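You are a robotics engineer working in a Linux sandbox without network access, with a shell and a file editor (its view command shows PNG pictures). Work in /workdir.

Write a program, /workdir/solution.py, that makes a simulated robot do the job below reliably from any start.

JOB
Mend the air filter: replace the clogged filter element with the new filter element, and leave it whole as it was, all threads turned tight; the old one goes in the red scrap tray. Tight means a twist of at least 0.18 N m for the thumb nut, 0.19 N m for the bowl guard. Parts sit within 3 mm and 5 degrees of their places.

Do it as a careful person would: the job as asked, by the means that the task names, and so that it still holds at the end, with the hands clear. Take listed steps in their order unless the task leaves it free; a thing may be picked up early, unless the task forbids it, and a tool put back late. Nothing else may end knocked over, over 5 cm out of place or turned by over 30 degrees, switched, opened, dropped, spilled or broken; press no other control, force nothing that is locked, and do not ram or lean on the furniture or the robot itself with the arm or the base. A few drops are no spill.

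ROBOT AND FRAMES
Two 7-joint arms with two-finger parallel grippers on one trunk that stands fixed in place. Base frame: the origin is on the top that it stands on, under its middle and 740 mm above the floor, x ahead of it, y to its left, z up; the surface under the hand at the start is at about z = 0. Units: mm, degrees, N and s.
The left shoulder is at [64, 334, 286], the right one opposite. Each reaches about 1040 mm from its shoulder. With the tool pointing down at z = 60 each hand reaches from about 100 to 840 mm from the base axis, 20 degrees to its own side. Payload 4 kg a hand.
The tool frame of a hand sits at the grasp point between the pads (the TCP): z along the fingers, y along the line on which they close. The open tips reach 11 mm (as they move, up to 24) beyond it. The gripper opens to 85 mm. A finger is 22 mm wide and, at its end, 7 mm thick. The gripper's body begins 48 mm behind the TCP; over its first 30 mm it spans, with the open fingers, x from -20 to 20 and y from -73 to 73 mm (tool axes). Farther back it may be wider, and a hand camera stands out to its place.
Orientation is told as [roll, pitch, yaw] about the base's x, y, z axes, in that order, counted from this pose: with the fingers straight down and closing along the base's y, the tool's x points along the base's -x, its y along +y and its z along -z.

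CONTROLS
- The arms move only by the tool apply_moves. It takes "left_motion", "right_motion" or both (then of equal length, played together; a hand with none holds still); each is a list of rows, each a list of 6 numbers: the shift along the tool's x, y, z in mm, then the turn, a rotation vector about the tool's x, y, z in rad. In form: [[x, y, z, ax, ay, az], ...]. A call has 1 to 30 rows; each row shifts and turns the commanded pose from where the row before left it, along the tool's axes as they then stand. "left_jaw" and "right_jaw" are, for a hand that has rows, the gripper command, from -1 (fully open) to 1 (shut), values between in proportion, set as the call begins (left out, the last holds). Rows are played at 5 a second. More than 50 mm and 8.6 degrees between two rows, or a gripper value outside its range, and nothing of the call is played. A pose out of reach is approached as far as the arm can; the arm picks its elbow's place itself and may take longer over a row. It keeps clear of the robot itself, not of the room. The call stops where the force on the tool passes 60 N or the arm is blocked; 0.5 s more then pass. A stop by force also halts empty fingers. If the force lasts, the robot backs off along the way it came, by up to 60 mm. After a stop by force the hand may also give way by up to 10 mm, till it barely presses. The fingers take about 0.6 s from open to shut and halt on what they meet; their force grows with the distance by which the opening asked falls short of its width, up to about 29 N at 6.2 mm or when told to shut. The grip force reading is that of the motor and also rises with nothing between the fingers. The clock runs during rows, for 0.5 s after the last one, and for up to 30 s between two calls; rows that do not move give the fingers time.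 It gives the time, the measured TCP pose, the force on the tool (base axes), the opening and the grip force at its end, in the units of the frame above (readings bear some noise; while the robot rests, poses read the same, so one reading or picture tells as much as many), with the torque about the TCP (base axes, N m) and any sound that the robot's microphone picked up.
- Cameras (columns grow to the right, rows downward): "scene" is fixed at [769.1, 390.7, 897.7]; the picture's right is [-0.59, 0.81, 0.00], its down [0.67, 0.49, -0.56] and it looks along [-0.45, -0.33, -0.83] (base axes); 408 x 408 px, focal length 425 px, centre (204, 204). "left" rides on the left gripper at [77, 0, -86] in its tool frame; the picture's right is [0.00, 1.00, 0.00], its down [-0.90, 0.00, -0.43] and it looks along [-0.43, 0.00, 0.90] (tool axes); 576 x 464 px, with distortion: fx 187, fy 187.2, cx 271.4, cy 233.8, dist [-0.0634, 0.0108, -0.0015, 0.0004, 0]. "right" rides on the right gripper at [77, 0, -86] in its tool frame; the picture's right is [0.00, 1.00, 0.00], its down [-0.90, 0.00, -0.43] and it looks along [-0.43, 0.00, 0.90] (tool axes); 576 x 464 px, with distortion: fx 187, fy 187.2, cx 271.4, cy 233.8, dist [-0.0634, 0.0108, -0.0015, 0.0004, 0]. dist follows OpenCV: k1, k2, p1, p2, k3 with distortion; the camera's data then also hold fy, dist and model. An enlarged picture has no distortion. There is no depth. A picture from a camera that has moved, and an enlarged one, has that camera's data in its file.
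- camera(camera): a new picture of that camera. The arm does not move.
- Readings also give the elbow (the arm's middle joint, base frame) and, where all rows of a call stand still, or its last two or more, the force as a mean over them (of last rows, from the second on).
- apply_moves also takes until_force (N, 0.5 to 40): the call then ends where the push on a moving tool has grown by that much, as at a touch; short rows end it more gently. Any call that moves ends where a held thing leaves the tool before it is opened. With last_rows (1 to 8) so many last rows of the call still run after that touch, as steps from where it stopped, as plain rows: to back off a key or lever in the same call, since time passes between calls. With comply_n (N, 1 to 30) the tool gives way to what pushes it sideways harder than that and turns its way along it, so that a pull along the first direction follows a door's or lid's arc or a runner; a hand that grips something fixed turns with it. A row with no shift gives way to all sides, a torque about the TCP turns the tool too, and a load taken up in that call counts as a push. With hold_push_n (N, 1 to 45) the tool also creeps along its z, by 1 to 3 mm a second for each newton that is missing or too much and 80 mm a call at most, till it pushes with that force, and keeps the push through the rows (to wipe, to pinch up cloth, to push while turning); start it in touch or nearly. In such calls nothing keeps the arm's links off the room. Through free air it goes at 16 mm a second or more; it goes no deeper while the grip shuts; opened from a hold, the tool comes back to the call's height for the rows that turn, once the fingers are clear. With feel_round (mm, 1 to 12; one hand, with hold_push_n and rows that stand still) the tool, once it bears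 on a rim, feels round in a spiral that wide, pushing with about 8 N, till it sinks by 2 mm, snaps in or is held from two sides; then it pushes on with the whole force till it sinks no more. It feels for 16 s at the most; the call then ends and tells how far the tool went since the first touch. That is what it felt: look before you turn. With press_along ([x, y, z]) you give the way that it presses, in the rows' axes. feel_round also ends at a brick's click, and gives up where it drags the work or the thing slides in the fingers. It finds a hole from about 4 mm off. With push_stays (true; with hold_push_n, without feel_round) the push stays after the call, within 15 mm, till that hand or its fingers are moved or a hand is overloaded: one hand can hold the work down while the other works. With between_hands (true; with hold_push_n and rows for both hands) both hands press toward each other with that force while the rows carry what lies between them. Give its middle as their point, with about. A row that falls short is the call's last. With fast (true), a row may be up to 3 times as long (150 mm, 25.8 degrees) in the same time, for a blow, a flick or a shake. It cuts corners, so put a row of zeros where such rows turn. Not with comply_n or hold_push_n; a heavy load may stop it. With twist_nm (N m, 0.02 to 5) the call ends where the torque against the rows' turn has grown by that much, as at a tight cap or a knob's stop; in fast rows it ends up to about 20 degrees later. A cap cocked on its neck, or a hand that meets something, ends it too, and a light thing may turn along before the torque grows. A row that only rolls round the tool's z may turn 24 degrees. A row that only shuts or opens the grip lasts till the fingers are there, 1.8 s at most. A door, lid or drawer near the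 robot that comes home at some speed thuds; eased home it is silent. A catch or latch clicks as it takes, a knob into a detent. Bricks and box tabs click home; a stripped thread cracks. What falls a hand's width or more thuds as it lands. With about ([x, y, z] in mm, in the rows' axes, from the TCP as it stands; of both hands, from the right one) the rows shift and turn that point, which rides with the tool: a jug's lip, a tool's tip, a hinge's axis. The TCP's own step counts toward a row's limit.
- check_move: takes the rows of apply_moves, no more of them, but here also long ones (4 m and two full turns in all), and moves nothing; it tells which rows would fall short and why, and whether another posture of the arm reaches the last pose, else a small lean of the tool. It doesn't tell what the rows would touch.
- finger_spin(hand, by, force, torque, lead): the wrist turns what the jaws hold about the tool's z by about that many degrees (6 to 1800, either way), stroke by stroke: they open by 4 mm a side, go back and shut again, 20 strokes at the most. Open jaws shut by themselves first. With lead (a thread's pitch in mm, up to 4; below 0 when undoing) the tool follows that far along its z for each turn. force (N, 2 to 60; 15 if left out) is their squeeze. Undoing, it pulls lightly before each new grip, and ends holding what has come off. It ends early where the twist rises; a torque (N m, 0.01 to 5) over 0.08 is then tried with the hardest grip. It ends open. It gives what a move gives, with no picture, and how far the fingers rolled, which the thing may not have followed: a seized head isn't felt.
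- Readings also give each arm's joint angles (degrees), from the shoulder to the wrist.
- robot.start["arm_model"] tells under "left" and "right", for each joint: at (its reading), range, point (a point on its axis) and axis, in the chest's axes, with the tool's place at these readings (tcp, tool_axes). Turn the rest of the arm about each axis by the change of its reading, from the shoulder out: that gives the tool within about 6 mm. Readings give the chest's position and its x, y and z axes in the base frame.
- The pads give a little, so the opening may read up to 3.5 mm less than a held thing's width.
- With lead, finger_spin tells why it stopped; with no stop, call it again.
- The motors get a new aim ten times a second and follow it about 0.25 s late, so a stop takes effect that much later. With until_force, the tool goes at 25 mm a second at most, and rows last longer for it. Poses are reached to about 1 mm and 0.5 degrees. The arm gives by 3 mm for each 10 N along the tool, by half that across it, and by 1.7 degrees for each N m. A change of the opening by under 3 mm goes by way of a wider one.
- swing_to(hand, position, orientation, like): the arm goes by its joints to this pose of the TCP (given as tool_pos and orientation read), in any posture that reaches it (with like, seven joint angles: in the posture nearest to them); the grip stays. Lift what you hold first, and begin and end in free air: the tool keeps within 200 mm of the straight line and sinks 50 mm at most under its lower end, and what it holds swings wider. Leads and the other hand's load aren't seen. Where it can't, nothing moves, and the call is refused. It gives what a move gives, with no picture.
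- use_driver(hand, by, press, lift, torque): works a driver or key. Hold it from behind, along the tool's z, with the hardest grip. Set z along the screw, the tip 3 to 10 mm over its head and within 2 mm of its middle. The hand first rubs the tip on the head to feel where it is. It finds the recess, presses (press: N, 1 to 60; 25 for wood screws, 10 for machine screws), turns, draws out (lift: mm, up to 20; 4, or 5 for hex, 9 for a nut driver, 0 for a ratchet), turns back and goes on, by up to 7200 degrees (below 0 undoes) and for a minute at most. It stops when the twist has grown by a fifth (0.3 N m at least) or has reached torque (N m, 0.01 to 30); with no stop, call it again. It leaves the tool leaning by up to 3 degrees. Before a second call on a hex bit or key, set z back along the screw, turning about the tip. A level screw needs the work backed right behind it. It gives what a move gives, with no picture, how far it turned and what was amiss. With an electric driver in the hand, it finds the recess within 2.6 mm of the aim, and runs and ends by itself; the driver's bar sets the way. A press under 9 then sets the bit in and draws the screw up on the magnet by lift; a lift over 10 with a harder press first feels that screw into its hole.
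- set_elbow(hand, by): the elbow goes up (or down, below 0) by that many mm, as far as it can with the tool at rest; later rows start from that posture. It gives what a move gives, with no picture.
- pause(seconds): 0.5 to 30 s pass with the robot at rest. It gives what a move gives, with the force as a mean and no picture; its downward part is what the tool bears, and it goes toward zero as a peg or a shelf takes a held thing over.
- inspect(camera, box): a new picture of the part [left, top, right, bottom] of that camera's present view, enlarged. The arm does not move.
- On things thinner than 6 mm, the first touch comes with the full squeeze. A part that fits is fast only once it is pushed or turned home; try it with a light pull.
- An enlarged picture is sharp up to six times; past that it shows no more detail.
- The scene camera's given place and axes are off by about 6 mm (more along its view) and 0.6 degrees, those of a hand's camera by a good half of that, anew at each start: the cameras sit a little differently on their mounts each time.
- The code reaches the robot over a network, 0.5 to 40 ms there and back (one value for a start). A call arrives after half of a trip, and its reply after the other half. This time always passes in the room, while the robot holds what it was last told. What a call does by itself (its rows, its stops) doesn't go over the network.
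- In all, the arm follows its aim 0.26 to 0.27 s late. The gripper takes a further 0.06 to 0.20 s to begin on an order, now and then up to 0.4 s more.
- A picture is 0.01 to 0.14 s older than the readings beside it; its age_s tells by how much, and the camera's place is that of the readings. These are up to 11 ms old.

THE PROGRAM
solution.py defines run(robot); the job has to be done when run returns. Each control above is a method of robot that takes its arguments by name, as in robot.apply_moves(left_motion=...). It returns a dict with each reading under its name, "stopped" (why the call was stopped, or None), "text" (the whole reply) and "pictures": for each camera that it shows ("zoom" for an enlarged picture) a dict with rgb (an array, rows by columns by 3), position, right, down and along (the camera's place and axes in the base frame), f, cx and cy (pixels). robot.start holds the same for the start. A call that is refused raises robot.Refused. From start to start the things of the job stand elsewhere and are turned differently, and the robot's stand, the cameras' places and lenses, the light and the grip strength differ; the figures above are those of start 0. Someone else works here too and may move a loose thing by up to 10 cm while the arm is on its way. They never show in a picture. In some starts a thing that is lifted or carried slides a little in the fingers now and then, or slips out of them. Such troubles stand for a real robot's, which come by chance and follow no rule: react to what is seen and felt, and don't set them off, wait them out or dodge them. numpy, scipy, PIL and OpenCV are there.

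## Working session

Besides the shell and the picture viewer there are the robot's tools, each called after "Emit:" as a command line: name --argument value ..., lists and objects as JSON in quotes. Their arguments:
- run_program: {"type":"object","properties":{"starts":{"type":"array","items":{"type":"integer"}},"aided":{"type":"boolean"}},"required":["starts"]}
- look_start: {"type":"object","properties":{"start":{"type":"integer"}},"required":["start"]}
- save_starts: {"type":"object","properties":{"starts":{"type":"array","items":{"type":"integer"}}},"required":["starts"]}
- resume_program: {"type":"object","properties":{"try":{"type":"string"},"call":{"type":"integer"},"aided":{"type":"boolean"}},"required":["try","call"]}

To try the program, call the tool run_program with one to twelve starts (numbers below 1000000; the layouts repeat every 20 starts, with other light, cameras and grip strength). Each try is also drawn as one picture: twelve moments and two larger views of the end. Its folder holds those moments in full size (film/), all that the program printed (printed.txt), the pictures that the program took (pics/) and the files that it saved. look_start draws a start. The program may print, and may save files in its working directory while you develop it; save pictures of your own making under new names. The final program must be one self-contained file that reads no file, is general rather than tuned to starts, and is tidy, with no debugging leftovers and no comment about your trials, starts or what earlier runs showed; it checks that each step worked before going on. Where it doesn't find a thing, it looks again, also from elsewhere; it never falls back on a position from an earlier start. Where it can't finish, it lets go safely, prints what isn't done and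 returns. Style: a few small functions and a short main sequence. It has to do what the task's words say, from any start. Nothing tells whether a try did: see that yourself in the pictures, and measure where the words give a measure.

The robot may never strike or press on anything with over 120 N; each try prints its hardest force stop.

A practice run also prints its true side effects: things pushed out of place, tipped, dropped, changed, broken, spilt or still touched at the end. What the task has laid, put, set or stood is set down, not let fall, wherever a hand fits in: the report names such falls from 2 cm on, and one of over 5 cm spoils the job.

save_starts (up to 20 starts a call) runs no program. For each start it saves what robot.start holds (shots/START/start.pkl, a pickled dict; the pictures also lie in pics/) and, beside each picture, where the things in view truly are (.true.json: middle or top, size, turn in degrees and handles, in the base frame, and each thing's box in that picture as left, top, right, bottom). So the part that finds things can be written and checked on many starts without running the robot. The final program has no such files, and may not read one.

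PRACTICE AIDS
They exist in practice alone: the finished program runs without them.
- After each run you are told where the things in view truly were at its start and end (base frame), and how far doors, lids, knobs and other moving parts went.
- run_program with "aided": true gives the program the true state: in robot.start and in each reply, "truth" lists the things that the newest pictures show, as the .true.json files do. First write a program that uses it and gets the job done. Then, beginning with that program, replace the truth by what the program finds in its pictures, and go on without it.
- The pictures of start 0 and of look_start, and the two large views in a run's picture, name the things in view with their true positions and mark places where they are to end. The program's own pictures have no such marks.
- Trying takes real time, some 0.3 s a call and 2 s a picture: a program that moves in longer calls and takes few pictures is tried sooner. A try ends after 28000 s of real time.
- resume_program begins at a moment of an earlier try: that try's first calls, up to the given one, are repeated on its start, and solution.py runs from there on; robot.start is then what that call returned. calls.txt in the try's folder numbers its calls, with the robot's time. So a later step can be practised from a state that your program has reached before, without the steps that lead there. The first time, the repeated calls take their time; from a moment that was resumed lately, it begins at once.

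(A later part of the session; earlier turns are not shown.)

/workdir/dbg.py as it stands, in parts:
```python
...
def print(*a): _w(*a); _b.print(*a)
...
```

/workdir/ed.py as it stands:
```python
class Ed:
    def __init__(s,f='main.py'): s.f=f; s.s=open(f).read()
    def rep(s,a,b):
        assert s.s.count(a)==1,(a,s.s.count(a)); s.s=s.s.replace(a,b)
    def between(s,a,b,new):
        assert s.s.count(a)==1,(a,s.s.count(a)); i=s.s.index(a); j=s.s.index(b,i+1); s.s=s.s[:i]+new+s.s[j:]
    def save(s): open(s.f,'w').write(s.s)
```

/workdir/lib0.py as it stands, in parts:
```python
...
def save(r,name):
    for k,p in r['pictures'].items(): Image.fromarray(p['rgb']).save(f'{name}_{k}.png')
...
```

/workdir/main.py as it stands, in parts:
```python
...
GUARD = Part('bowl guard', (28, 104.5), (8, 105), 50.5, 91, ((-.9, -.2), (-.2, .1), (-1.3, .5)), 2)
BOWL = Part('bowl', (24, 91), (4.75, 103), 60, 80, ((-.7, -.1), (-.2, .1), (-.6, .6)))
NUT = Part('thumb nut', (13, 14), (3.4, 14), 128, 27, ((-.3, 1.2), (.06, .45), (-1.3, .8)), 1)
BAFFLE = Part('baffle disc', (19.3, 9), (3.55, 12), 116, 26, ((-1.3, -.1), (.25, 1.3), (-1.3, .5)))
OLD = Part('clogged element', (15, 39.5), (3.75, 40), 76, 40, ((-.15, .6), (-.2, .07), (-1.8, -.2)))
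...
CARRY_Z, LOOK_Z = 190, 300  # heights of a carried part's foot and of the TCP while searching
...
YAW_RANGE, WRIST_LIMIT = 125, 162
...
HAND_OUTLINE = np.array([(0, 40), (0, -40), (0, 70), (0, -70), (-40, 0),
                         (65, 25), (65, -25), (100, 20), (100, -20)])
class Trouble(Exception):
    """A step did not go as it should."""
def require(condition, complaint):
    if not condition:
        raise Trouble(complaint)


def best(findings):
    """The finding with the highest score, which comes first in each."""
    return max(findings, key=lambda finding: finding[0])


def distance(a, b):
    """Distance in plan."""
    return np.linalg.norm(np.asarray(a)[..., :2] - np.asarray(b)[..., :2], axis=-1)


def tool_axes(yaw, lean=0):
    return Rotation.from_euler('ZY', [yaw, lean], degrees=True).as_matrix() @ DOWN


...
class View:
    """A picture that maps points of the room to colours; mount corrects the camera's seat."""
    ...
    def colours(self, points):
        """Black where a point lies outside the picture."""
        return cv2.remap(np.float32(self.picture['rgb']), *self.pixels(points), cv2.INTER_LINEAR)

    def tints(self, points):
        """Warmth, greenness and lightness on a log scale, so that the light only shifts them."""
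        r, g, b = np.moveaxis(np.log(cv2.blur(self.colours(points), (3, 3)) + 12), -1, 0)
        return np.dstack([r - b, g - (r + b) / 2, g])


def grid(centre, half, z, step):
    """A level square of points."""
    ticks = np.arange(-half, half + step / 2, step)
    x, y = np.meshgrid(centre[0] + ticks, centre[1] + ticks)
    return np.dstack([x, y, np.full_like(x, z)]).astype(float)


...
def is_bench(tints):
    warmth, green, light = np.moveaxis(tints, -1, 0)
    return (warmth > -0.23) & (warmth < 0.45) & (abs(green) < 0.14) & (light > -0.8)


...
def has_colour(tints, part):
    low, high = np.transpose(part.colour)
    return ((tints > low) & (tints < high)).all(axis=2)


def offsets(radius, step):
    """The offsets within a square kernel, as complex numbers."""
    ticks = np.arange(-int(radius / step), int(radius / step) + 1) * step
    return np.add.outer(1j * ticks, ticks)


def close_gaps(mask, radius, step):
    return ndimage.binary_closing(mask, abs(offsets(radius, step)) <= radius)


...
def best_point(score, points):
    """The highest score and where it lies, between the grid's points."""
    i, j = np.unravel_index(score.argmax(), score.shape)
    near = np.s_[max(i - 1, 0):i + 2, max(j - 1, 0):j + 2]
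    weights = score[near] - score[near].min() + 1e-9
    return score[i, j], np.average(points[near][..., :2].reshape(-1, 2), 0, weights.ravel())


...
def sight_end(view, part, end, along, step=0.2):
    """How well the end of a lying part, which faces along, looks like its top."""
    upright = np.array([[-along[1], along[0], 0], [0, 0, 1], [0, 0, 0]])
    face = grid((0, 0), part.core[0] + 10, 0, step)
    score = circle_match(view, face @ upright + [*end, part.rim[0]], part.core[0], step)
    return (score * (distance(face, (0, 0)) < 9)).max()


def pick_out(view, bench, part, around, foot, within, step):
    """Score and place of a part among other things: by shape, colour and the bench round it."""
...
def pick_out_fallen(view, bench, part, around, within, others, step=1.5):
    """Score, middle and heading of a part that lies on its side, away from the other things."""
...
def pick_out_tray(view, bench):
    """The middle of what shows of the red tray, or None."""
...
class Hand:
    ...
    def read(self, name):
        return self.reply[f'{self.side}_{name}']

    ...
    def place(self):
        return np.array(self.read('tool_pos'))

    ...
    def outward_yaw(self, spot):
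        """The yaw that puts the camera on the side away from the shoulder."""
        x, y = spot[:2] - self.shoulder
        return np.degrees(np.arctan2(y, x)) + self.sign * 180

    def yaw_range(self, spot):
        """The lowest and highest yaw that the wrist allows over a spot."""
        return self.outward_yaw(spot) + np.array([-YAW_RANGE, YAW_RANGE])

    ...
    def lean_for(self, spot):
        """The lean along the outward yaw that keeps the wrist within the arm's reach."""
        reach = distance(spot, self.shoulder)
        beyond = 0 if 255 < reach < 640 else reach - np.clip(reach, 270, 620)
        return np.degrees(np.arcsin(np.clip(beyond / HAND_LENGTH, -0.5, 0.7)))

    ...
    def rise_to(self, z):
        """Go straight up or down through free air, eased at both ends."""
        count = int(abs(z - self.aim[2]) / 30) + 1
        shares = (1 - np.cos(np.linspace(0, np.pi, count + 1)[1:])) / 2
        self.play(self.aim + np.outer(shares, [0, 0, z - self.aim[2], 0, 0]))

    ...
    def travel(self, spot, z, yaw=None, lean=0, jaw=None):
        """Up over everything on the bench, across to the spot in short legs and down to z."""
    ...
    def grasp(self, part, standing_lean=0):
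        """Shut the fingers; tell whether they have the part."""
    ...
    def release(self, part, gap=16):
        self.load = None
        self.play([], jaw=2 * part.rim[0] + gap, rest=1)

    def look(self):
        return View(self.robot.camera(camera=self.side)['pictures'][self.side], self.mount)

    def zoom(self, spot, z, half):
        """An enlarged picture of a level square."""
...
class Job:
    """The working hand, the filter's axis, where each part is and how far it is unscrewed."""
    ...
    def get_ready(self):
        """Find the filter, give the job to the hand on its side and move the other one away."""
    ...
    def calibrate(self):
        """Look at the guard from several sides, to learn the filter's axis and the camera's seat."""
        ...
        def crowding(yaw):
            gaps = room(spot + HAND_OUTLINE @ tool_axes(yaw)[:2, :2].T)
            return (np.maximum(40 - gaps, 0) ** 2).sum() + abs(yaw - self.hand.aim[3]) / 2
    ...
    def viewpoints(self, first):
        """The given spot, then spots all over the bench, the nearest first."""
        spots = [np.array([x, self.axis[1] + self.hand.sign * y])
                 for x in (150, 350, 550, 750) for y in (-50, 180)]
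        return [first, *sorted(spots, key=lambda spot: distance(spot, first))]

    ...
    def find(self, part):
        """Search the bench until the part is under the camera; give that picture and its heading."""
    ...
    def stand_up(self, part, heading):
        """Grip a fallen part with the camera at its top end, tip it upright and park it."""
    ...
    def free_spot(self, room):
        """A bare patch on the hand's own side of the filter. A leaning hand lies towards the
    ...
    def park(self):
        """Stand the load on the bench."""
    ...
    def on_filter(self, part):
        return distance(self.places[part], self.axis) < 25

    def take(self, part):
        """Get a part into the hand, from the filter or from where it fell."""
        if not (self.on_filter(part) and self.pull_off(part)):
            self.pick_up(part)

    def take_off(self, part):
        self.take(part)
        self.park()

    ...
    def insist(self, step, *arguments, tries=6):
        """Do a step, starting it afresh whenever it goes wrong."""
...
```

View /workdir/v/drops.png

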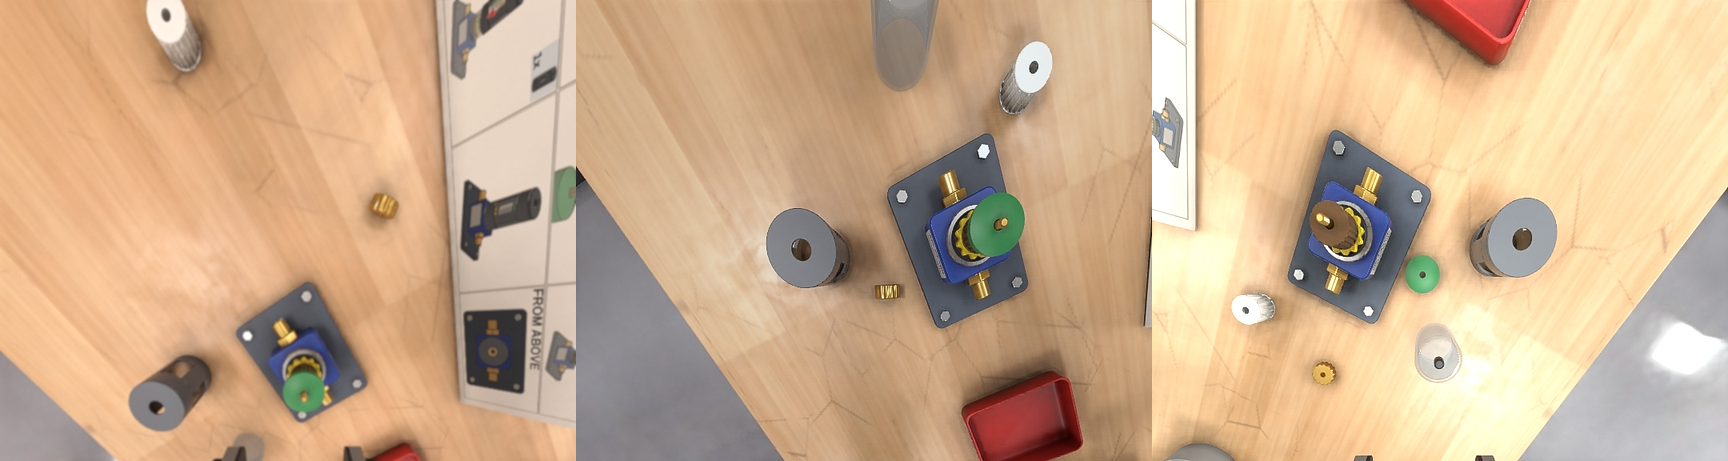

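```bash
cd /workdir; cat > off.py <<'E'
import json, glob, re, numpy as np, main as M
from PIL import Image
def load(run, n):
    f = glob.glob(f'runs/{run}/pics/{n:03d}_*.json')[0]
    p = json.load(open(f)); p = {k: (np.array(v) if isinstance(v, list) else v) for k, v in p.items()}
    p['rgb'] = np.array(Image.open(f[:-4] + 'png').convert('RGB'))
    log = open(f'runs/{run}/log.txt').read()
    mount = np.array(json.loads(re.findall(r'fit_mount \[\] (.*)', log)[-1])[0])
    axis = np.array(json.loads(re.findall(r'fit_mount \[\] (.*)', log)[-1])[1])
    b = re.findall(r'bench_tint \[\] \[(.*)\]', log)[int(axis[1] < 0)]
    return M.View(p, mount), np.array(b.split(), float), axis
def zooms(run): return [int(f[-12:-9]) for f in sorted(glob.glob(f'runs/{run}/pics/*_zoom.png'))]
E
cat > /tmp/t6.py <<'E'
import sys; sys.path.insert(0,'/workdir')
from off import *
rows=[]
for run,part,true,lo in (('031_start82',M.NUT,(553,-69),150),('031_start87',M.NUT,(399,176),150),('031_start85',M.OLD,(508,-97),200)):
    ns=[n for n in zooms(run) if n>lo][:9]
    ns.sort(key=lambda n: M.distance(load(run,n)[0].place,true)); row=[]
    for n in ns[:3]:
        v,b,axis=load(run,n)
        print(run,n,v.place.round(),M.pick_out_fallen(v,b,part,np.array(true),100,[axis]), M.pick_out(v,b,part,np.array(true),0,30,.7))
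        g=M.grid(true,50,part.rim[0],.5);t=v.tints(g)-b
        col=v.colours(g).clip(0,255).astype('u1');m=np.dstack([M.has_colour(t,part),M.is_bench(t),M.is_bench(t)]).astype('u1')*255
        row+=[col,m]
        print('  tint', np.percentile(t[90:111,90:111].reshape(-1,3),[10,50,90],axis=0).round(2).T.tolist())
    rows.append(np.hstack(row))
Image.fromarray(np.vstack(rows)).save('v/masks.png')
E
python3 /tmp/t6.py
```

```text
031_start82 159 [546.  30. 389.] (np.float64(0.5359477124183005), array([553.09375   , -72.81250002]), 90) (np.float64(0.44642632744089883), array([553.74218354, -68.0982841 ]))
  tint [[0.28, 0.37, 0.46], [0.11, 0.15, 0.18], [-0.48, -0.26, -0.1]]
031_start82 157 [455.  82. 391.] (np.float64(0.7593739250085999), array([553.92010913, -69.08885425]), 0) (np.float64(0.40189297481296327), array([549.45321467, -63.37640884]))
  tint [[0.18, 0.44, 0.76], [0.13, 0.15, 0.17], [-0.56, -0.28, -0.0]]
031_start82 170 [681.  59. 390.] (np.float64(0.7018633540372669), array([554.61999999, -68.82000001]), 120) (np.float64(0.3415202698429794), array([555.13310319, -63.15857497]))
  tint [[0.34, 0.4, 0.53], [0.14, 0.16, 0.19], [-0.49, -0.32, -0.24]]
031_start87 191 [401. 177. 386.] (np.float64(0.6862745098039215), array([362.8       ,  79.04999999]), 90) (np.float64(0.25899400565492725), array([398.28539379, 173.9455414 ]))
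  tint [[-0.04, 0.2, 0.41], [0.08, 0.14, 0.2], [-0.36, 0.1, 0.35]]
031_start87 177 [413. 172. 387.] (np.float64(0.6078431372549019), array([361.5      ,  80.2118644]), 90) (np.float64(0.29933403440212364), array([394.87656637, 174.55530145]))
  tint [[-0.01, 0.18, 0.46], [0.09, 0.13, 0.22], [-0.4, 0.04, 0.23]]
031_start87 179 [355. 264. 386.] (np.float64(0.7774337805297556), array([363.0411206 ,  77.70536251]), 90) (np.float64(0.37696379666057), array([396.86497902, 171.30498488]))
  tint [[-0.0, 0.17, 0.46], [0.09, 0.12, 0.18], [-0.58, -0.01, 0.21]]
031_start85 205 [ 489. -104.  391.] (np.float64(0.31669865642994244), array([ 452.5 , -195.25]), 90) (np.float64(0.16133271494498183), array([511.6903432 , -94.73919078]))
  tint [[0.14, 0.18, 0.26], [-0.03, -0.02, -0.01], [-0.85, -0.69, -0.56]]
031_start85 207 [551. -34. 390.] (np.float64(0.1398101782525747), array([ 455.46257151, -195.26939563]), 120) (np.float64(0.24716465214332256), array([520.13706613, -88.30517862]))
  tint [[0.13, 0.17, 0.27], [-0.03, -0.02, -0.01], [-0.82, -0.64, -0.53]]
031_start85 209 [349. -33. 390.] (np.float64(0.49643756794160393), array([503.49611097, -94.94155435]), 30) (np.float64(0.22120127648769788), array([486.54210115, -98.30262128]))
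  tint [[0.15, 0.2, 0.31], [-0.03, -0.01, 0.01], [-0.88, -0.73, -0.63]]
```

View /workdir/v/masks.png

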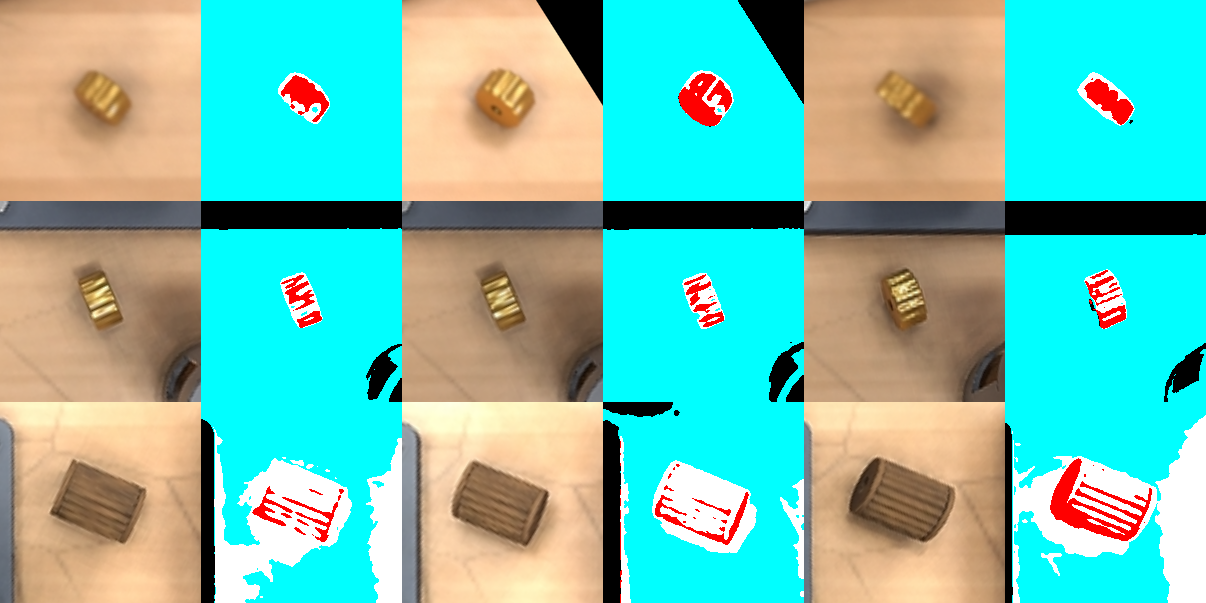

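```bash
cd /workdir; cat > /tmp/e1.py <<'E'
import sys; sys.path.insert(0,'/workdir')
from ed import Ed
e=Ed()
e.between('def pick_out_fallen(','def pick_out_tray(','''def pick_out_fallen(view, bench, part, around, within, others):
    """Score, middle and heading of a part that lies on its side, away from the other things."""
    radius, length = part.rim
    step = radius / 15
    points = grid(around, within + length, radius, step)
    tints = view.tints(points) - bench
    stands_out = (abs(tints) > (0.23, 0.08, 0.45)).any(axis=2)
    coloured = close_gaps(has_colour(tints, part) & stands_out, radius / 4, step)
    covered = coloured | ~is_bench(tints)
    allowed = abs(points[..., :2] - around).max(axis=2) < within
    for other in others:
        allowed &= distance(points, other) > radius + 20

    def match(heading):
        offset = offsets(length + radius, step) / np.exp(1j * np.radians(heading))
        beyond = np.maximum(abs(offset.real) - length / 2, abs(offset.imag) - radius)
        body, border = beyond < 0, (beyond > 0) & (beyond < radius / 2)
        score = (fftconvolve(coloured, body / body.sum(), 'same')
                 - fftconvolve(covered, border / border.sum(), 'same') / 2)
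        return *best_point(score * allowed, points), heading
    return best(map(match, range(0, 180, 5)))


''')
e.save()
E
python3 /tmp/e1.py; cat > /tmp/t7.py <<'E'
import sys,os,time; sys.path.insert(0,'/workdir')
from off import *
from multiprocessing import Pool
P={p.name:p for p in (M.GUARD,M.BOWL,M.NUT,M.BAFFLE,M.OLD,M.NEW)}
jobs=[]
for d in sorted(glob.glob('runs/02[56]_*')+glob.glob('runs/031_*')):
    L=open(d+'/log.txt').read().split('\n');k=0
    for i,l in enumerate(L):
        if 'find/zoom' in l and os.path.exists(f"{d}/pics/{int(l.split()[0]):03d}_zoom.png"):
            m=re.match(r"   > pick_out \['(.*)'\] (.*)",L[i+1]); s=json.loads(m[2])
            if s[0]>0.55: continue
            k+=1
            if k>9: break
            old=L[i+2].split('] ',1)[1] if 'fallen' in L[i+2] else ''
            jobs.append((d[5:],int(l.split()[0]),m[1],old))
def f(j):
    run,n,name,old=j; v,b,axis=load(run,n); t=time.time()
    s,p,h=M.pick_out_fallen(v,b,P[name],v.place[:2],160,[axis])
    return f'{run} {n} {name[:9]:9} {s:.2f} {p.round()} {h} off {M.distance(p,v.place):.0f} | {old} {time.time()-t:.1f}s'
for r in Pool(4).map(f,jobs):
    if float(r.split()[-1][:-1])>=0 : print(r)
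E
python3 /tmp/t7.py | awk '{print}' | grep -v " 0\.[0-3][0-9] \[.* | \[0\.[0-4]" | grep -v " 0\.[0-3][0-9] \[.* |  "| cut -c1-110
```

```text
025_start27 262 new eleme 0.95 [578. 118.] 75 off 8 | [0.75, [246.94, -108.23], 80] 3.2s
025_start30 169 new eleme 0.66 [ 400. -174.] 85 off 82 | [0.99, [630.11, -291.02], 40] 2.9s
025_start55 239 new eleme 0.65 [581. 134.] 90 off 87 | [0.41, [662.82, 408.82], 0] 3.6s
026_start25 167 new eleme 0.66 [ 517. -323.] 40 off 99 | [1.0, [404.59, -185.48], 0] 2.8s
026_start27 205 new eleme 0.70 [611.  89.] 175 off 88 | [0.99, [608.79, 297.19], 85] 2.8s
031_start82 162 thumb nut 0.58 [420.  87.] 95 off 93 |  1.9s
031_start82 233 thumb nut 0.84 [553. -70.] 0 off 180 |  2.5s
031_start82 272 thumb nut 0.84 [554. -70.] 0 off 181 |  2.5s
031_start85 172 clogged e 0.45 [388. -48.] 90 off 117 | [0.12, [506.79, -92.47], 30] 3.1s
031_start85 205 clogged e 0.95 [507. -97.] 20 off 19 | [0.46, [488.0, -107.31], 25] 2.9s
031_start85 226 clogged e 0.47 [ 431. -226.] 140 off 155 | [0.67, [502.95, -93.92], 30] 3.9s
031_start85 235 clogged e 0.91 [507. -96.] 25 off 77 | [0.04, [903.29, -55.1], 145] 3.4s
031_start85 237 clogged e 0.82 [504. -96.] 20 off 167 | [0.06, [607.27, -149.59], 40] 3.6s
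031_start85 291 clogged e 0.92 [506. -97.] 25 off 77 | [0.12, [905.7, -414.31], 140] 3.0s
031_start86 255 clogged e 0.40 [435. 210.] 105 off 95 | [0.41, [103.82, 388.8], 105] 3.9s
031_start87 181 thumb nut 0.89 [400. 176.] 155 off 153 |  3.5s
031_start87 184 thumb nut 0.75 [395. 174.] 170 off 183 |  2.8s
031_start87 206 thumb nut 0.94 [399. 176.] 160 off 14 |  3.0s
031_start87 213 thumb nut 0.76 [395. 175.] 160 off 182 |  3.0s
031_start87 217 thumb nut 0.84 [399. 176.] 0 off 210 |  2.6s
031_start87 233 thumb nut 0.94 [399. 176.] 155 off 15 |  3.1s
031_start87 240 thumb nut 0.76 [395. 174.] 160 off 182 |  1.9s
031_start87 246 thumb nut 0.94 [399. 176.] 160 off 2 |  2.1s
031_start89 352 bowl      0.57 [ 246. -108.] 140 off 98 | [0.97, [20.06, -164.53], 15] 1.7s
```

```bash
cd /workdir; cat > /tmp/e1.py <<'E'
import sys; sys.path.insert(0,'/workdir')
from ed import Ed
e=Ed()
e.between('    def roomiest_yaw(self, room, spot):','    def viewpoints(self, first):','''    def crowding(self, room, spot, yaw):
        """How near fingers and camera come to other things at a yaw; a long roll counts too."""
        gaps = room(spot + HAND_OUTLINE @ tool_axes(yaw)[:2, :2].T)
        return (np.maximum(40 - gaps, 0) ** 2).sum() + abs(yaw - self.hand.aim[3]) / 2

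    def roomiest_yaw(self, room, spot):
        yaws = np.linspace(*self.hand.yaw_range(spot), 36)[1:-1]
        return min(yaws, key=lambda yaw: self.crowding(room, spot, yaw))

''')
e.rep("if standing[0] > 0.55 or part in (NUT, BAFFLE):","if standing[0] > 0.55:")
e.rep("return fallen if fallen[0] > 0.65 else standing","return fallen if fallen[0] > 0.7 else standing")
e.between('    def stand_up(self, part, heading):','        hand.travel(spot, part.core[1] + 45','''    def stand_up(self, part, heading, room):
        """Grip a fallen part with the camera at its top end, tip it upright and park it."""
        hand, middle, (radius, length) = self.hand, self.places[part], part.rim
        outward = hand.outward_yaw(middle)
        turns = (heading - outward + np.array([0, 180])) % 360 - 180
        for turn in sorted(turns, key=lambda turn: self.crowding(room, middle, outward + turn)):
            yaw = outward + np.clip(turn, -WRIST_LIMIT, WRIST_LIMIT)
            along = tool_axes(outward + turn)[:2, 0]
            end = middle + along * (part.core[1] - length / 2)
            hand.travel(end, radius + 45, yaw, jaw=2 * radius + 20)
            if sight_end(hand.zoom(end, radius, radius + 10), part, end, along) > 0.32:
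                hand.travel(middle + along * max(length / 2 - 21, 0), max(radius + 11, 27), yaw)
                require(hand.grasp(part, standing_lean=75 if length > 2 * radius else 50),
                        f'the fingers missed the fallen {part.name}')
                return self.park()
        raise Trouble(f'the top of the fallen {part.name} is not to be made out')

    def make_ready(self, part):
        """Find a part, move taller parts away from it and stand it up; give the room round it."""
        for _ in range(4):
            view, heading = self.find(part)
            room = self.room(view, self.places[part], 150, part)
            near = [tall for tall in (GUARD, BOWL)
                    if tall.rim[1] > part.rim[1] and not self.on_filter(tall)
                    and distance(self.places[tall], self.places[part]) < 100]
            if near:
                self.take_off(near[0])
            elif heading is not None:
                self.stand_up(part, heading, room)
            else:
                return room
        raise Trouble(f'the {part.name} does not stand free')

    def pick_up(self, part):
        """Take a part from the bench; give how far it sits from the TCP along the tool's x."""
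        hand, room = self.hand, self.make_ready(part)
        spot = self.places[part]
        lean = hand.lean_for(spot)
        yaw = hand.outward_yaw(spot) if lean else self.roomiest_yaw(room, spot)
''')
e.save()
E
python3 /tmp/e1.py; cat /tmp/t5.py | head -30; python3 /tmp/t5.py 2>&1 | tail -20 | cut -c1-150
```

```text
import sys; sys.path.insert(0,'/workdir')
import pickle,time,json,glob,re
from main import *
from PIL import Image
rows=[]
for s in (25,55):
    row=[]
    for part,(name,place,pic,mount,bench,axis) in zip((GUARD,BOWL,NEW),pickle.load(open(f'/workdir/runs/023_start{s}/views.pkl','rb'))):
        v=View(pic,mount);t=time.time()
        print(s,name,pick_out_fallen(v,bench,part,place,160,[axis]),round(time.time()-t,1),'standing',pick_out(v,bench,part,place,0,160,.7))
        P=grid(place,200,part.rim[0],1); c=v.colours(P); m=has_colour(v.tints(P)-bench,part)
        c[m]=c[m]*.5+[0,120,0]; row.append(c[::-1])
    rows.append(np.hstack(row))
Image.fromarray(np.uint8(np.vstack(rows).clip(0,255))).save('/workdir/v/lying_mask.png')
25 bowl guard (np.float64(0.9363926580613071), array([ 663.52314323, -280.50690382]), 30) 1.5 standing (np.float64(0.3019241850334239), array([ 670.99
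25 bowl (np.float64(0.90572268630889), array([ 535.38375377, -210.22453436]), 50) 1.2 standing (np.float64(0.32181050013648715), array([ 374.54698473,
25 new element (np.float64(0.7675787645250169), array([ 554.25887923, -187.56335697]), 140) 1.4 standing (np.float64(0.31515725474925393), array([ 588
55 bowl guard (np.float64(0.8208652555945113), array([644.17658221, 269.40958436]), 145) 1.0 standing (np.float64(0.28527688857543726), array([500.122
55 bowl (np.float64(0.8878153641187413), array([539.36589749, 216.15766805]), 130) 1.2 standing (np.float64(0.3434472659058963), array([485.20459444, 
55 new element (np.float64(0.9560322911259301), array([586.84469283, 141.41474309]), 150) 1.4 standing (np.float64(0.22125844943050393), array([582.54
```

```bash
cd /workdir; cat > lay2.py <<'E'


def topple(job, part, rng):
    hand = job.hand
    job.take(part)
    lookout, height = job.axis + [0, hand.sign * 100], CARRY_Z + part.grip
    hand.travel(lookout, height, np.clip(hand.sign * 270, *hand.yaw_range(lookout)))
    room = job.room(hand.look(), lookout, 360, part)
    hand.standing_lean = 85
    spot = job.free_spot(room)
    hand.travel(spot, height, hand.sign * 90)
    hand.travel(spot, 52, lean=rng.uniform(72, 86))
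    hand.release(part, gap=24)
    hand.rise_to(215)
    print('staged', part.name, spot)

def run(robot):
    rng = np.random.default_rng(int(robot.start['pictures']['left']['rgb'].sum()) % 100000)
    job = Job(robot)
    job.get_ready(); job.calibrate()
    try:
        for step, *args in [(job.take_off, GUARD), (job.take_off, BOWL), (topple, job, NUT, rng), (job.put_on, NUT),
                            (topple, job, NUT, rng), (job.take_off, NUT), (job.take_off, BAFFLE), (topple, job, OLD, rng), (job.scrap, OLD)]:
            job.insist(step, *args, tries=3)
    except Trouble as t: print('FAILED', t)
E
cat main.py lay2.py dbg.py > solution.py
```

```text
(no output)
```

Emit:
run_program --starts '[82,85,87,90]'

```text
start 82: the program ran to its end; ended at 327 s after 143 calls; force stops 0; side effects: none; picture: runs/032_start82/film.png
truly, at the start (base frame, mm): swirl ring middle [460.0, 85.0, 71.0], turned 180.0 degrees; new filter element middle [753.0, 27.0, 20.0], turned -36.0 degrees; clear filter bowl middle [460.0, 85.0, 112.0], turned 180.0 degrees; bowl guard middle [460.0, 85.0, 103.0], turned 180.0 degrees; clogged filter element middle [460.0, 85.0, 96.0], turned 180.0 degrees; scrap top [225.0, 85.0, 4.0], turned 180.0 degrees; air filter leaflet middle [471.0, -215.0, 133.0], turned 164.0 degrees; red scrap tray middle [225.0, 85.0, 18.0], turned 180.0 degrees
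truly, at the end (base frame, mm): swirl ring middle [460.0, 85.0, 71.0], turned 180.0 degrees; new filter element middle [753.0, 27.0, 20.0], turned -36.0 degrees; baffle disc middle [460.0, 85.0, 122.0], turned -180.0 degrees; clear filter bowl middle [390.0, 225.0, 52.0], turned -157.0 degrees; thumb nut middle [882.0, 247.0, 14.0], turned 16.0 degrees; bowl guard middle [519.0, 225.0, 52.0], turned -134.0 degrees; clogged filter element middle [460.0, 85.0, 96.0], turned -180.0 degrees; scrap top [225.0, 85.0, 4.0], turned 180.0 degrees; air filter leaflet middle [471.0, -215.0, 133.0], turned 164.0 degrees
staged thumb nut [670.         204.62633684]
Trouble: it found no way there; nothing moved.
Trouble: it found no way there; nothing moved.
Trouble: it found no way there; nothing moved.
FAILED it found no way there; nothing moved

start 85: the program ran to its end; ended at 368 s after 164 calls; force stops 0; side effects: none; picture: runs/032_start85/film.png
truly, at the start (base frame, mm): new filter element middle [272.0, -11.0, 20.0], turned -74.0 degrees; clear filter bowl middle [390.0, -85.0, 112.0], turned 0.0 degrees; bowl guard middle [390.0, -85.0, 103.0], turned 0.0 degrees; clogged filter element middle [390.0, -85.0, 96.0], turned 0.0 degrees; scrap top [625.0, -85.0, 4.0], turned 0.0 degrees; air filter leaflet middle [506.0, 203.0, 133.0], turned 10.0 degrees
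truly, at the end (base frame, mm): swirl ring middle [390.0, -85.0, 71.0], turned 0.0 degrees; new filter element middle [272.0, -11.0, 20.0], turned -74.0 degrees; baffle disc middle [390.0, -85.0, 122.0], turned 0.0 degrees; clear filter bowl middle [230.0, -105.0, 52.0], turned 31.0 degrees; thumb nut middle [595.0, -223.0, 7.0], turned 85.0 degrees; bowl guard middle [451.0, -224.0, 52.0], turned 171.0 degrees; clogged filter element middle [390.0, -85.0, 96.0], turned 0.0 degrees; scrap top [625.0, -72.0, 4.0], turned -3.0 degrees; red scrap tray middle [625.0, -72.0, 18.0], turned -3.0 degrees; air filter leaflet middle [506.0, 203.0, 133.0], turned 10.0 degrees
Trouble: the thumb nut slipped out of the fingers.
Trouble: the thumb nut slipped out of the fingers.
Trouble: the thumb nut slipped out of the fingers.
FAILED the thumb nut slipped out of the fingers

start 87: the program ran to its end; ended at 944 s after 406 calls; force stops 0; side effects: none; picture: runs/032_start87/film.png
truly, at the start (base frame, mm): new filter element middle [502.0, -1.0, 20.0], turned -58.0 degrees; clear filter bowl middle [410.0, 85.0, 112.0], turned 180.0 degrees; bowl guard middle [410.0, 85.0, 103.0], turned 180.0 degrees; scrap top [175.0, 85.0, 4.0], turned 180.0 degrees; air filter leaflet middle [427.0, -215.0, 133.0], turned 171.0 degrees
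truly, at the end (base frame, mm): 
staged thumb nut [610.          84.75842909]
staged thumb nut [610.          84.75842909]
staged clogged element [570.         294.75842909]

start 90: the program ran to its end; ended at 476 s after 211 calls; force stops 0; side effects: none; picture: runs/032_start90/film.png
truly, at the start (base frame, mm): swirl ring middle [390.0, -85.0, 71.0], turned 0.0 degrees; new filter element middle [247.0, -148.0, 20.0], turned -114.0 degrees; clear filter bowl middle [390.0, -85.0, 112.0], turned 0.0 degrees; bowl guard middle [390.0, -85.0, 103.0], turned 0.0 degrees; clogged filter element middle [390.0, -85.0, 96.0], turned 0.0 degrees; scrap top [625.0, -85.0, 4.0], turned 0.0 degrees; air filter leaflet middle [473.0, 140.0, 133.0], turned 8.0 degrees
truly, at the end (base frame, mm): new filter element middle [247.0, -148.0, 20.0], turned -114.0 degrees; baffle disc middle [390.0, -85.0, 122.0], turned 0.0 degrees; clear filter bowl middle [460.0, -226.0, 52.0], turned -15.0 degrees; thumb nut middle [600.0, -236.0, 7.0], turned -111.0 degrees; bowl guard middle [328.0, -224.0, 52.0], turned -146.0 degrees; scrap top [625.0, -85.0, 4.0], turned 0.0 degrees; red scrap tray middle [625.0, -85.0, 18.0], turned 0.0 degrees; air filter leaflet middle [473.0, 140.0, 133.0], turned 8.0 degrees
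staged thumb nut [ 600.         -235.67588185]
Trouble: the thumb nut does not go down to its place.
Trouble: the thumb nut does not go down to its place.
Trouble: the thumb nut does not go down to its place.
FAILED the thumb nut does not go down to its place
```

```bash
cd /workdir; grep -B4 "slipped" runs/032_start85/log.txt | cut -c1-210; echo; grep -B12 -m1 "does not go down" runs/032_start90/log.txt | cut -c1-230; echo; grep -n "fallen\|sight_end\|stand_up/grasp\|set_down/release\|shows_in\|staged" runs/032_start87/log.txt | cut -c1-150; echo; grep -B5 -m1 "no way" runs/032_start82/log.txt | cut -c1-160
```

```text
127 283.1 swing_to topple/travel/swing [499.6, -210.4, 216.9] [0.0, 0.0, -179.9] [17.0, 24.6, 2.8, 92.3, -1.3, 63.2, -13.7] op 26.9 
128 288.9 swing_to topple/travel/swing [610.4, -235.4, 216.8] [0.2, -0.1, -90.1] [19.1, 38.0, 17.9, 70.0, -11.3, 73.4, 88.3] op 26.6 
129 290.6 swing_to topple/travel/swing [610.4, -235.8, 217.1] [-0.2, 24.6, -90.0] [-3.7, 38.4, 0.0, 73.5, -25.9, 72.0, 102.8] op 26.6 
130 292.4 swing_to topple/travel/swing [610.8, -235.3, 217.3] [0.1, 49.4, -90.1] [-25.8, 47.5, -21.7, 75.4, -34.7, 72.2, 114.1] op 0.2 
Trouble: the thumb nut slipped out of the fingers.
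--
141 318.2 topple/take/pick_up/settle 1 [609.8, -159.3, 26.5] e [-1.0, 0.1, -0.5] [0.1, -0.1, 79.9] j7 -97.9 F [-0.2, 0.6, -0.3] M -0.01 el 527.4 gf 0.0 op 52.6  
142 319.0 topple/take/pick_up/settle 1 [610.6, -158.9, 27.0] e [-0.8, 0.3, -0.4] [0.1, 0.0, 79.9] j7 -98.0 F [-0.4, 0.4, -0.6] M 0.01 el 522.6 gf 0.0 op 52.8  
143 320.1 topple/take/pick_up/grasp 1 [610.7, -158.8, 27.2] e [-0.7, 0.4, -0.2] [0.0, -0.1, 79.9] j7 -98.0 F [-0.14, 0.17, -0.14] M -0.01 el 522.6 gf 34.1 op 27.2  
144 322.5 topple/travel/rise_to 7 [611.2, -159.9, 217.0] e [-0.2, -0.7, 0.0] [0.0, -0.1, 79.9] j7 -103.4 F [-0.7, -0.2, 0.5] M 0.02 el 595.0 gf 25.0 op 0.0 the held thing left the tool; the commanded pose is no
Trouble: the thumb nut slipped out of the fingers.
--
160 355.7 swing_to topple/travel/swing [389.2, -184.6, 217.3] [0.0, 0.1, 90.3] [33.0, 12.9, 11.4, 109.8, -2.9, 57.6, -110.1] op 27.3 
161 camera topple/look real 509
162 361.4 swing_to topple/travel/swing [500.1, -205.2, 216.8] [-0.1, 0.1, 179.8] [17.6, 24.6, 3.0, 92.2, -1.5, 63.1, -14.4] op 27.3 
163 367.4 swing_to topple/travel/swing [610.3, -225.7, 217.1] [-0.1, 0.1, -90.3] [19.1, 38.3, 16.3, 69.1, -10.5, 74.0, 86.5] op 0.1 stopped (right hand): the held thing left the tool; the commanded pose is now 
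Trouble: the thumb nut slipped out of the fingers.
164 368.1 recover/rise_to 1 [610.3, -225.7, 217.0] e [0.0, 0.0, -0.1] [-0.1, 0.0, -90.3] j7 86.5 F [-0.4, 0.5, 0.1] M -0.01 el 616.7 gf 25.8 op 0.1  
FAILED the thumb nut slipped out of the fingers

143 334.9 put_on/pick_up/settle 1 [600.5, -256.8, 26.6] e [0.0, -0.3, 0.1] [0.0, -0.1, -168.1] j7 18.0 F [1.0, -0.5, -0.1] M 0.0 el 551.8 gf 0.2 op 52.3  
144 336.5 put_on/pick_up/grasp 1 [600.2, -256.9, 26.1] e [-0.3, -0.4, -0.4] [0.0, -0.1, -168.1] j7 18.0 F [-0.16, -0.27, 0.39] M -0.03 el 551.8 gf 29.6 op 27.2  
145 inspect put_on/lower_on/load_offset/zoom real 492
   > sight ['thumb nut'] [0.67, [1.08, -0.36]]
146 338.7 put_on/lower_on/travel/rise_to 7 [598.5, -255.8, 218.2] e [-2.0, 0.7, 1.2] [0.0, -0.1, -168.1] j7 13.0 F [-0.4, -0.2, -0.5] M -0.03 el 622.0 gf 29.8 op 27.2  
147 340.3 swing_to put_on/lower_on/travel/swing [494.9, -170.8, 217.3] [0.0, 0.0, -168.2] [25.5, 25.4, 8.2, 90.9, -3.9, 64.0, -4.6] op 27.2 
148 342.0 swing_to put_on/lower_on/travel/swing [390.3, -85.0, 216.8] [0.0, 0.0, -167.8] [40.1, 19.2, 5.0, 100.8, -1.9, 60.1, -22.2] op 27.2 
149 inspect put_on/lower_on/load_offset/zoom real 501
   > sight ['thumb nut'] [0.69, [1.08, -0.36]]
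150 343.1 put_on/lower_on/rise_to 2 [390.9, -85.6, 174.1] e [0.4, 0.0, -0.9] [0.0, -0.1, -167.8] j7 -21.8 F [-0.1, -0.2, -0.8] M 0.02 el 674.9 gf 29.3 op 27.2  
151 343.8 put_on/lower_on/settle 1 [390.3, -85.6, 174.9] e [0.1, 0.0, -0.7] [0.0, -0.1, -167.8] j7 -21.9 F [-0.7, -0.8, -0.8] M -0.03 el 674.3 gf 29.4 op 27.2  
152 345.4 put_on/lower_on/feel_to 5 [390.5, -85.5, 155.5] e [0.0, 0.1, 0.5] [0.0, -0.1, -167.8] j7 -21.7 F [0.0, 0.2, -0.1] M 0.01 el 670.0 gf 29.9 op 27.2  
Trouble: the thumb nut does not go down to its place.

74:50 121.0 take_off/park/set_down/release 1 [460.2, 224.6, 90.2] e [0.2, -0.2, -0.1] [-0.1, -0.3, -134.5] j7 -57.9 F [-0.05, 0.27, -0.21] M 0.02 el 6
87:63 153.4 take_off/park/set_down/release 1 [339.7, 224.9, 80.1] e [-0.3, 0.1, 0.0] [-0.1, 0.0, -126.5] j7 -80.9 F [-0.19, -0.27, -0.12] M 0.02 el 67
152:staged thumb nut [610.          84.75842909]
160:   > pick_out_fallen ['thumb nut'] [0.96, [649.35, 124.1], 80]
164:   > pick_out_fallen ['thumb nut'] [0.95, [648.67, 123.73], 80]
168:   > sight_end ['thumb nut'] 0.768987520643434
172:142 346.9 pick_up/make_ready/stand_up/grasp 1 [647.8, 123.4, 25.3] e [-0.9, -0.3, -1.7] [0.0, -0.1, 80.2] j7 86.6 F [0.18, 0.06, 0.15] M -0.03 el 
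183:153 385.6 stand_up/park/set_down/release 1 [609.8, 83.9, 23.3] e [-0.2, -0.9, -0.1] [-0.1, 49.9, 89.9] j7 121.1 F [-0.13, -0.32, 0.05] M 0.0 el 45
334:staged thumb nut [610.          84.75842909]
361:323 737.2 take_off/park/set_down/release 1 [570.4, 85.0, 27.0] e [0.4, 0.2, -0.1] [0.0, 0.0, -159.7] j7 -31.5 F [0.03, -0.39, 0.21] M 0.01 el 539.
379:341 773.7 take_off/park/set_down/release 1 [609.9, 184.9, 25.5] e [-0.1, 0.1, -0.1] [0.1, -0.1, -134.5] j7 -42.8 F [0.08, -0.29, -0.11] M 0.01 el 
397:staged clogged element [570.         294.75842909]
405:   > shows_in_tray ['clogged element'] 0.0
410:   > pick_out_fallen ['clogged element'] [0.96, [571.36, 277.55], 90]
414:   > sight_end ['clogged element'] 0.5177786458586244
418:374 865.7 pick_up/make_ready/stand_up/grasp 1 [571.9, 277.7, 26.2] e [0.5, 0.2, -0.8] [-0.1, 0.1, -89.9] j7 -92.4 F [0.14, 0.22, 0.33] M 0.02 el 5
428:384 896.3 stand_up/park/set_down/release 1 [569.8, 294.2, 29.6] e [-0.2, -0.6, -0.1] [-0.4, 74.9, 89.5] j7 144.2 F [0.02, -0.19, -0.17] M 0.0 el 3
450:403 940.5 scrap/set_down/release 1 [174.9, 84.3, 44.4] e [-0.1, 0.3, 0.0] [0.1, 0.0, 114.0] j7 -11.7 F [-0.35, 0.26, 0.22] M 0.01 el 658.1 gf 0.1 
455:   > shows_in_tray ['clogged element'] 1.0

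   > pick_out_fallen ['thumb nut'] [0.95, [883.68, 245.99], 105]
132 317.8 swing_to make_ready/find/look_down/travel/swing [660.6, 270.0, 299.7] [0.0, 0.1, 174.1] [9.0, 43.3, 9.4, 43.6, -6.4, 93.3, 3.4] op 50.3 
133 inspect put_on/pick_up/make_ready/find/zoom real 468
   > pick_out ['thumb nut'] [0.47, [881.97, 248.4]]
   > pick_out_fallen ['thumb nut'] [0.95, [883.16, 246.3], 105]
Trouble: it found no way there; nothing moved.
```

```bash
cd /workdir; grep -n "zoom" runs/032_start90/log.txt | cut -c1-80 | tail -14; ls runs/032_start90/pics | grep png | tr '\n' ' '; echo; grep -n "stand_up/zoom\|pick_up/zoom\|load_offset" runs/032_start87/log.txt | cut -c1-80; ls runs/032_start87/pics | grep png | tr '\n' ' '; grep -n inspect runs/032_start90/calls.txt | tail -14 | tr '\n' ' '
```

```text
31:17 inspect calibrate/zoom real 44
35:19 inspect calibrate/zoom real 48
161:136 inspect put_on/pick_up/make_ready/find/zoom real 472
165:139 inspect put_on/pick_up/zoom real 483
172:145 inspect put_on/lower_on/load_offset/zoom real 492
177:149 inspect put_on/lower_on/load_offset/zoom real 501
194:164 inspect put_on/pick_up/make_ready/find/zoom real 546
198:167 inspect put_on/pick_up/zoom real 557
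203:171 inspect put_on/lower_on/load_offset/zoom real 563
208:175 inspect put_on/lower_on/load_offset/zoom real 572
224:189 inspect put_on/pick_up/make_ready/find/zoom real 621
228:192 inspect put_on/pick_up/zoom real 633
232:195 inspect put_on/lower_on/load_offset/zoom real 639
237:199 inspect put_on/lower_on/load_offset/zoom real 648
000_left.png 000_right.png 000_scene.png 001_left.png 002_right.png 007_zoom.png 011_zoom.png 016_zoom.png 021_zoom.png 023_zoom.png 065_right.png 080_right.png 152_right.png 167_zoom.png 171_zoom.png 177_zoom.png 181_zoom.png 188_right.png 198_zoom.png 201_zoom.png 206_zoom.png 210_zoom.png 215_right.png 225_zoom.png 229_zoom.png 232_zoom.png 236_zoom.png 242_right.png 
167:138 inspect put_on/pick_up/make_ready/stand_up/zoom real 469
191:160 inspect put_on/pick_up/zoom real 549
195:163 inspect put_on/lower_on/load_offset/zoom real 554
199:166 inspect put_on/lower_on/load_offset/zoom real 561
347:310 inspect take_off/take/pick_up/zoom real 967
413:370 inspect take/pick_up/make_ready/stand_up/zoom real 1121
437:392 inspect scrap/take/pick_up/zoom real 1187
000_left.png 000_right.png 000_scene.png 001_left.png 002_right.png 007_zoom.png 011_zoom.png 016_zoom.png 021_zoom.png 023_zoom.png 060_left.png 078_left.png 148_left.png 165_zoom.png 167_zoom.png 170_zoom.png 180_left.png 192_zoom.png 196_zoom.png 199_zoom.png 202_zoom.png 336_left.png 351_zoom.png 353_zoom.png 356_zoom.png 366_left.png 384_left.png 399_left.png 413_left.png 416_zoom.png 420_zoom.png 427_left.png 440_zoom.png 443_zoom.png 450_left.png 457_left.png 17:17 39.0 s inspect 19:19 41.9 s inspect 136:136 321.4 s inspect 139:139 330.4 s inspect 145:145 336.6 s inspect 149:149 342.0 s inspect 164:164 375.9 s inspect 167:167 386.8 s inspect 171:171 390.6 s inspect 175:175 395.7 s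 inspect 189:189 428.7 s inspect 192:192 439.5 s inspect 195:195 442.9 s inspect 199:199 448.0 s inspect 
```

```bash
cd /workdir; ls runs/027_start70/pics | grep png | tr '\n' ' '; python3 - <<'E'
from PIL import Image
fs=['032_start90/pics/171','032_start90/pics/177','032_start90/pics/201','032_start87/pics/170','032_start87/pics/196','032_start87/pics/199','032_start87/pics/356','032_start87/pics/420']
s=Image.new('RGB',(4*440,2*400))
for i,f in enumerate(fs):
    im=Image.open(f'runs/{f}_zoom.png'); im.thumbnail((440,400)); s.paste(im,(i%4*440,i//4*400))
s.save('v/flip.png')
E
```

```text
000_left.png 000_right.png 000_scene.png 001_left.png 002_right.png 009_zoom.png 013_zoom.png 018_zoom.png 023_zoom.png 025_zoom.png 062_right.png 078_right.png 150_right.png 165_right.png 181_right.png 189_right.png 192_zoom.png 196_zoom.png 199_zoom.png 202_zoom.png 217_zoom.png 221_zoom.png 224_zoom.png 228_zoom.png 238_zoom.png 241_zoom.png 250_zoom.png 255_zoom.png 336_zoom.png 339_zoom.png 343_zoom.png 347_zoom.png 355_zoom.png 358_zoom.png 361_zoom.png 364_zoom.png 
```

View /workdir/v/flip.png

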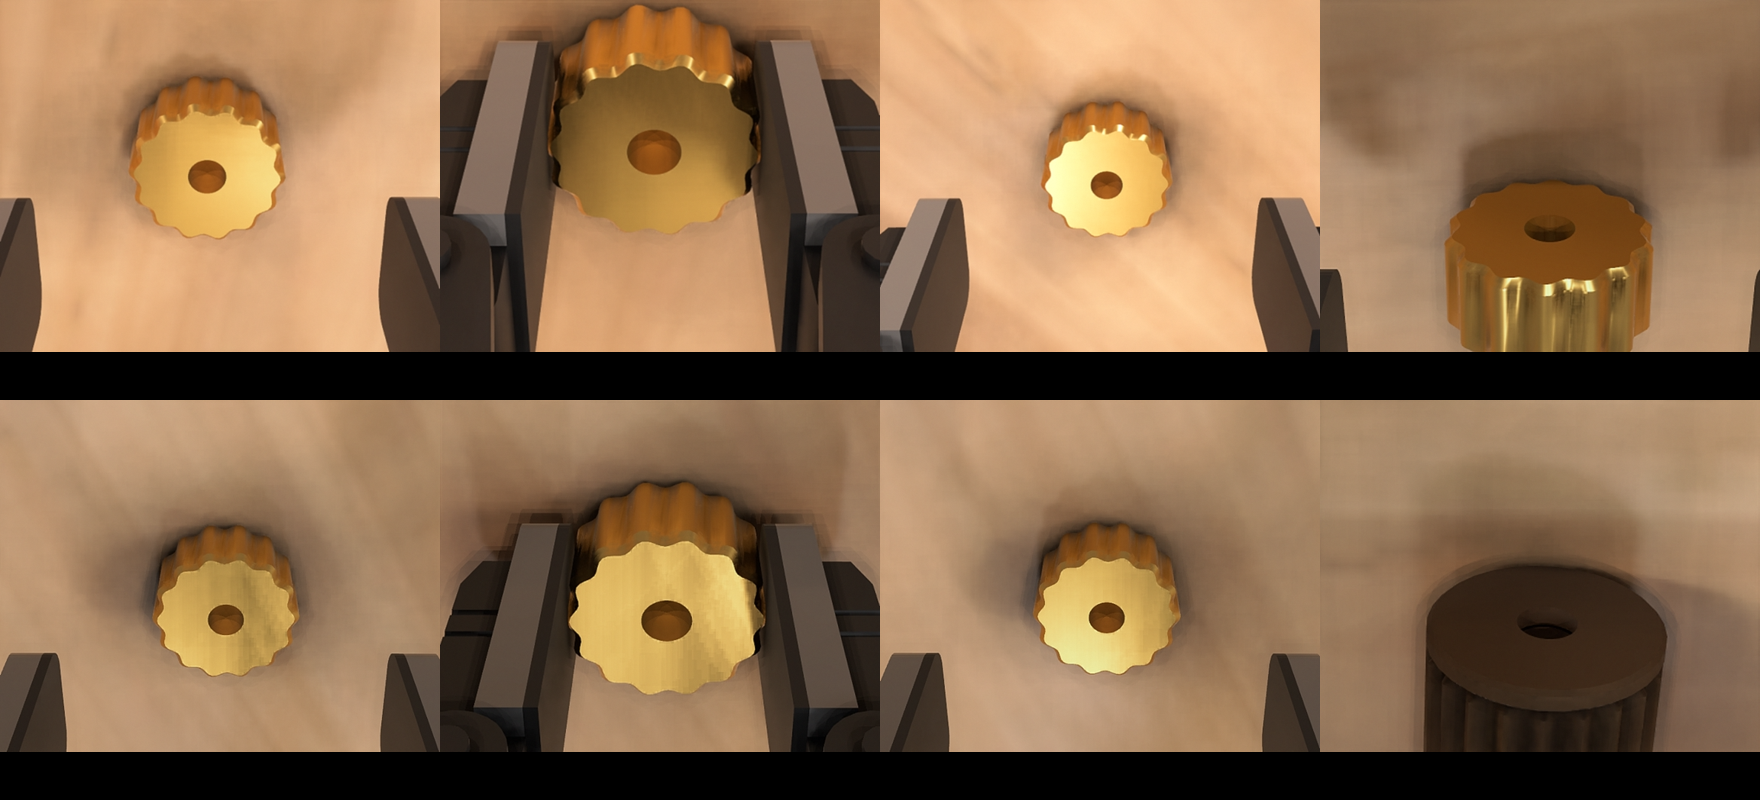

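```bash
cd /workdir; cat > solution.py <<'E'
import numpy as np
def run(robot):
    def show(tag, r): print(tag, r['right_tool_pos'], r['right_ft_force'], r['right_torque'][2], r['right_opening'], r['right_joint angles'][6], (r['stopped'] or '')[:60])
    print({k: v for k, v in robot.start.items() if k == 'truth'})
    show('down', robot.apply_moves(right_motion=[[0,0,1,0,0,0]]*6, until_force=5))
    for i in range(4):
        show('turn', robot.apply_moves(right_motion=[[0,0,0,0,0,np.radians(10)]]*4, hold_push_n=4))
    r = robot.apply_moves(right_motion=[[0,0,-2,0,0,0]]*3, until_force=6); show('pull', r)
    print([t for t in robot.camera(camera='right').get('truth', []) if 'nut' in str(t)])
E
```

```text
(no output)
```

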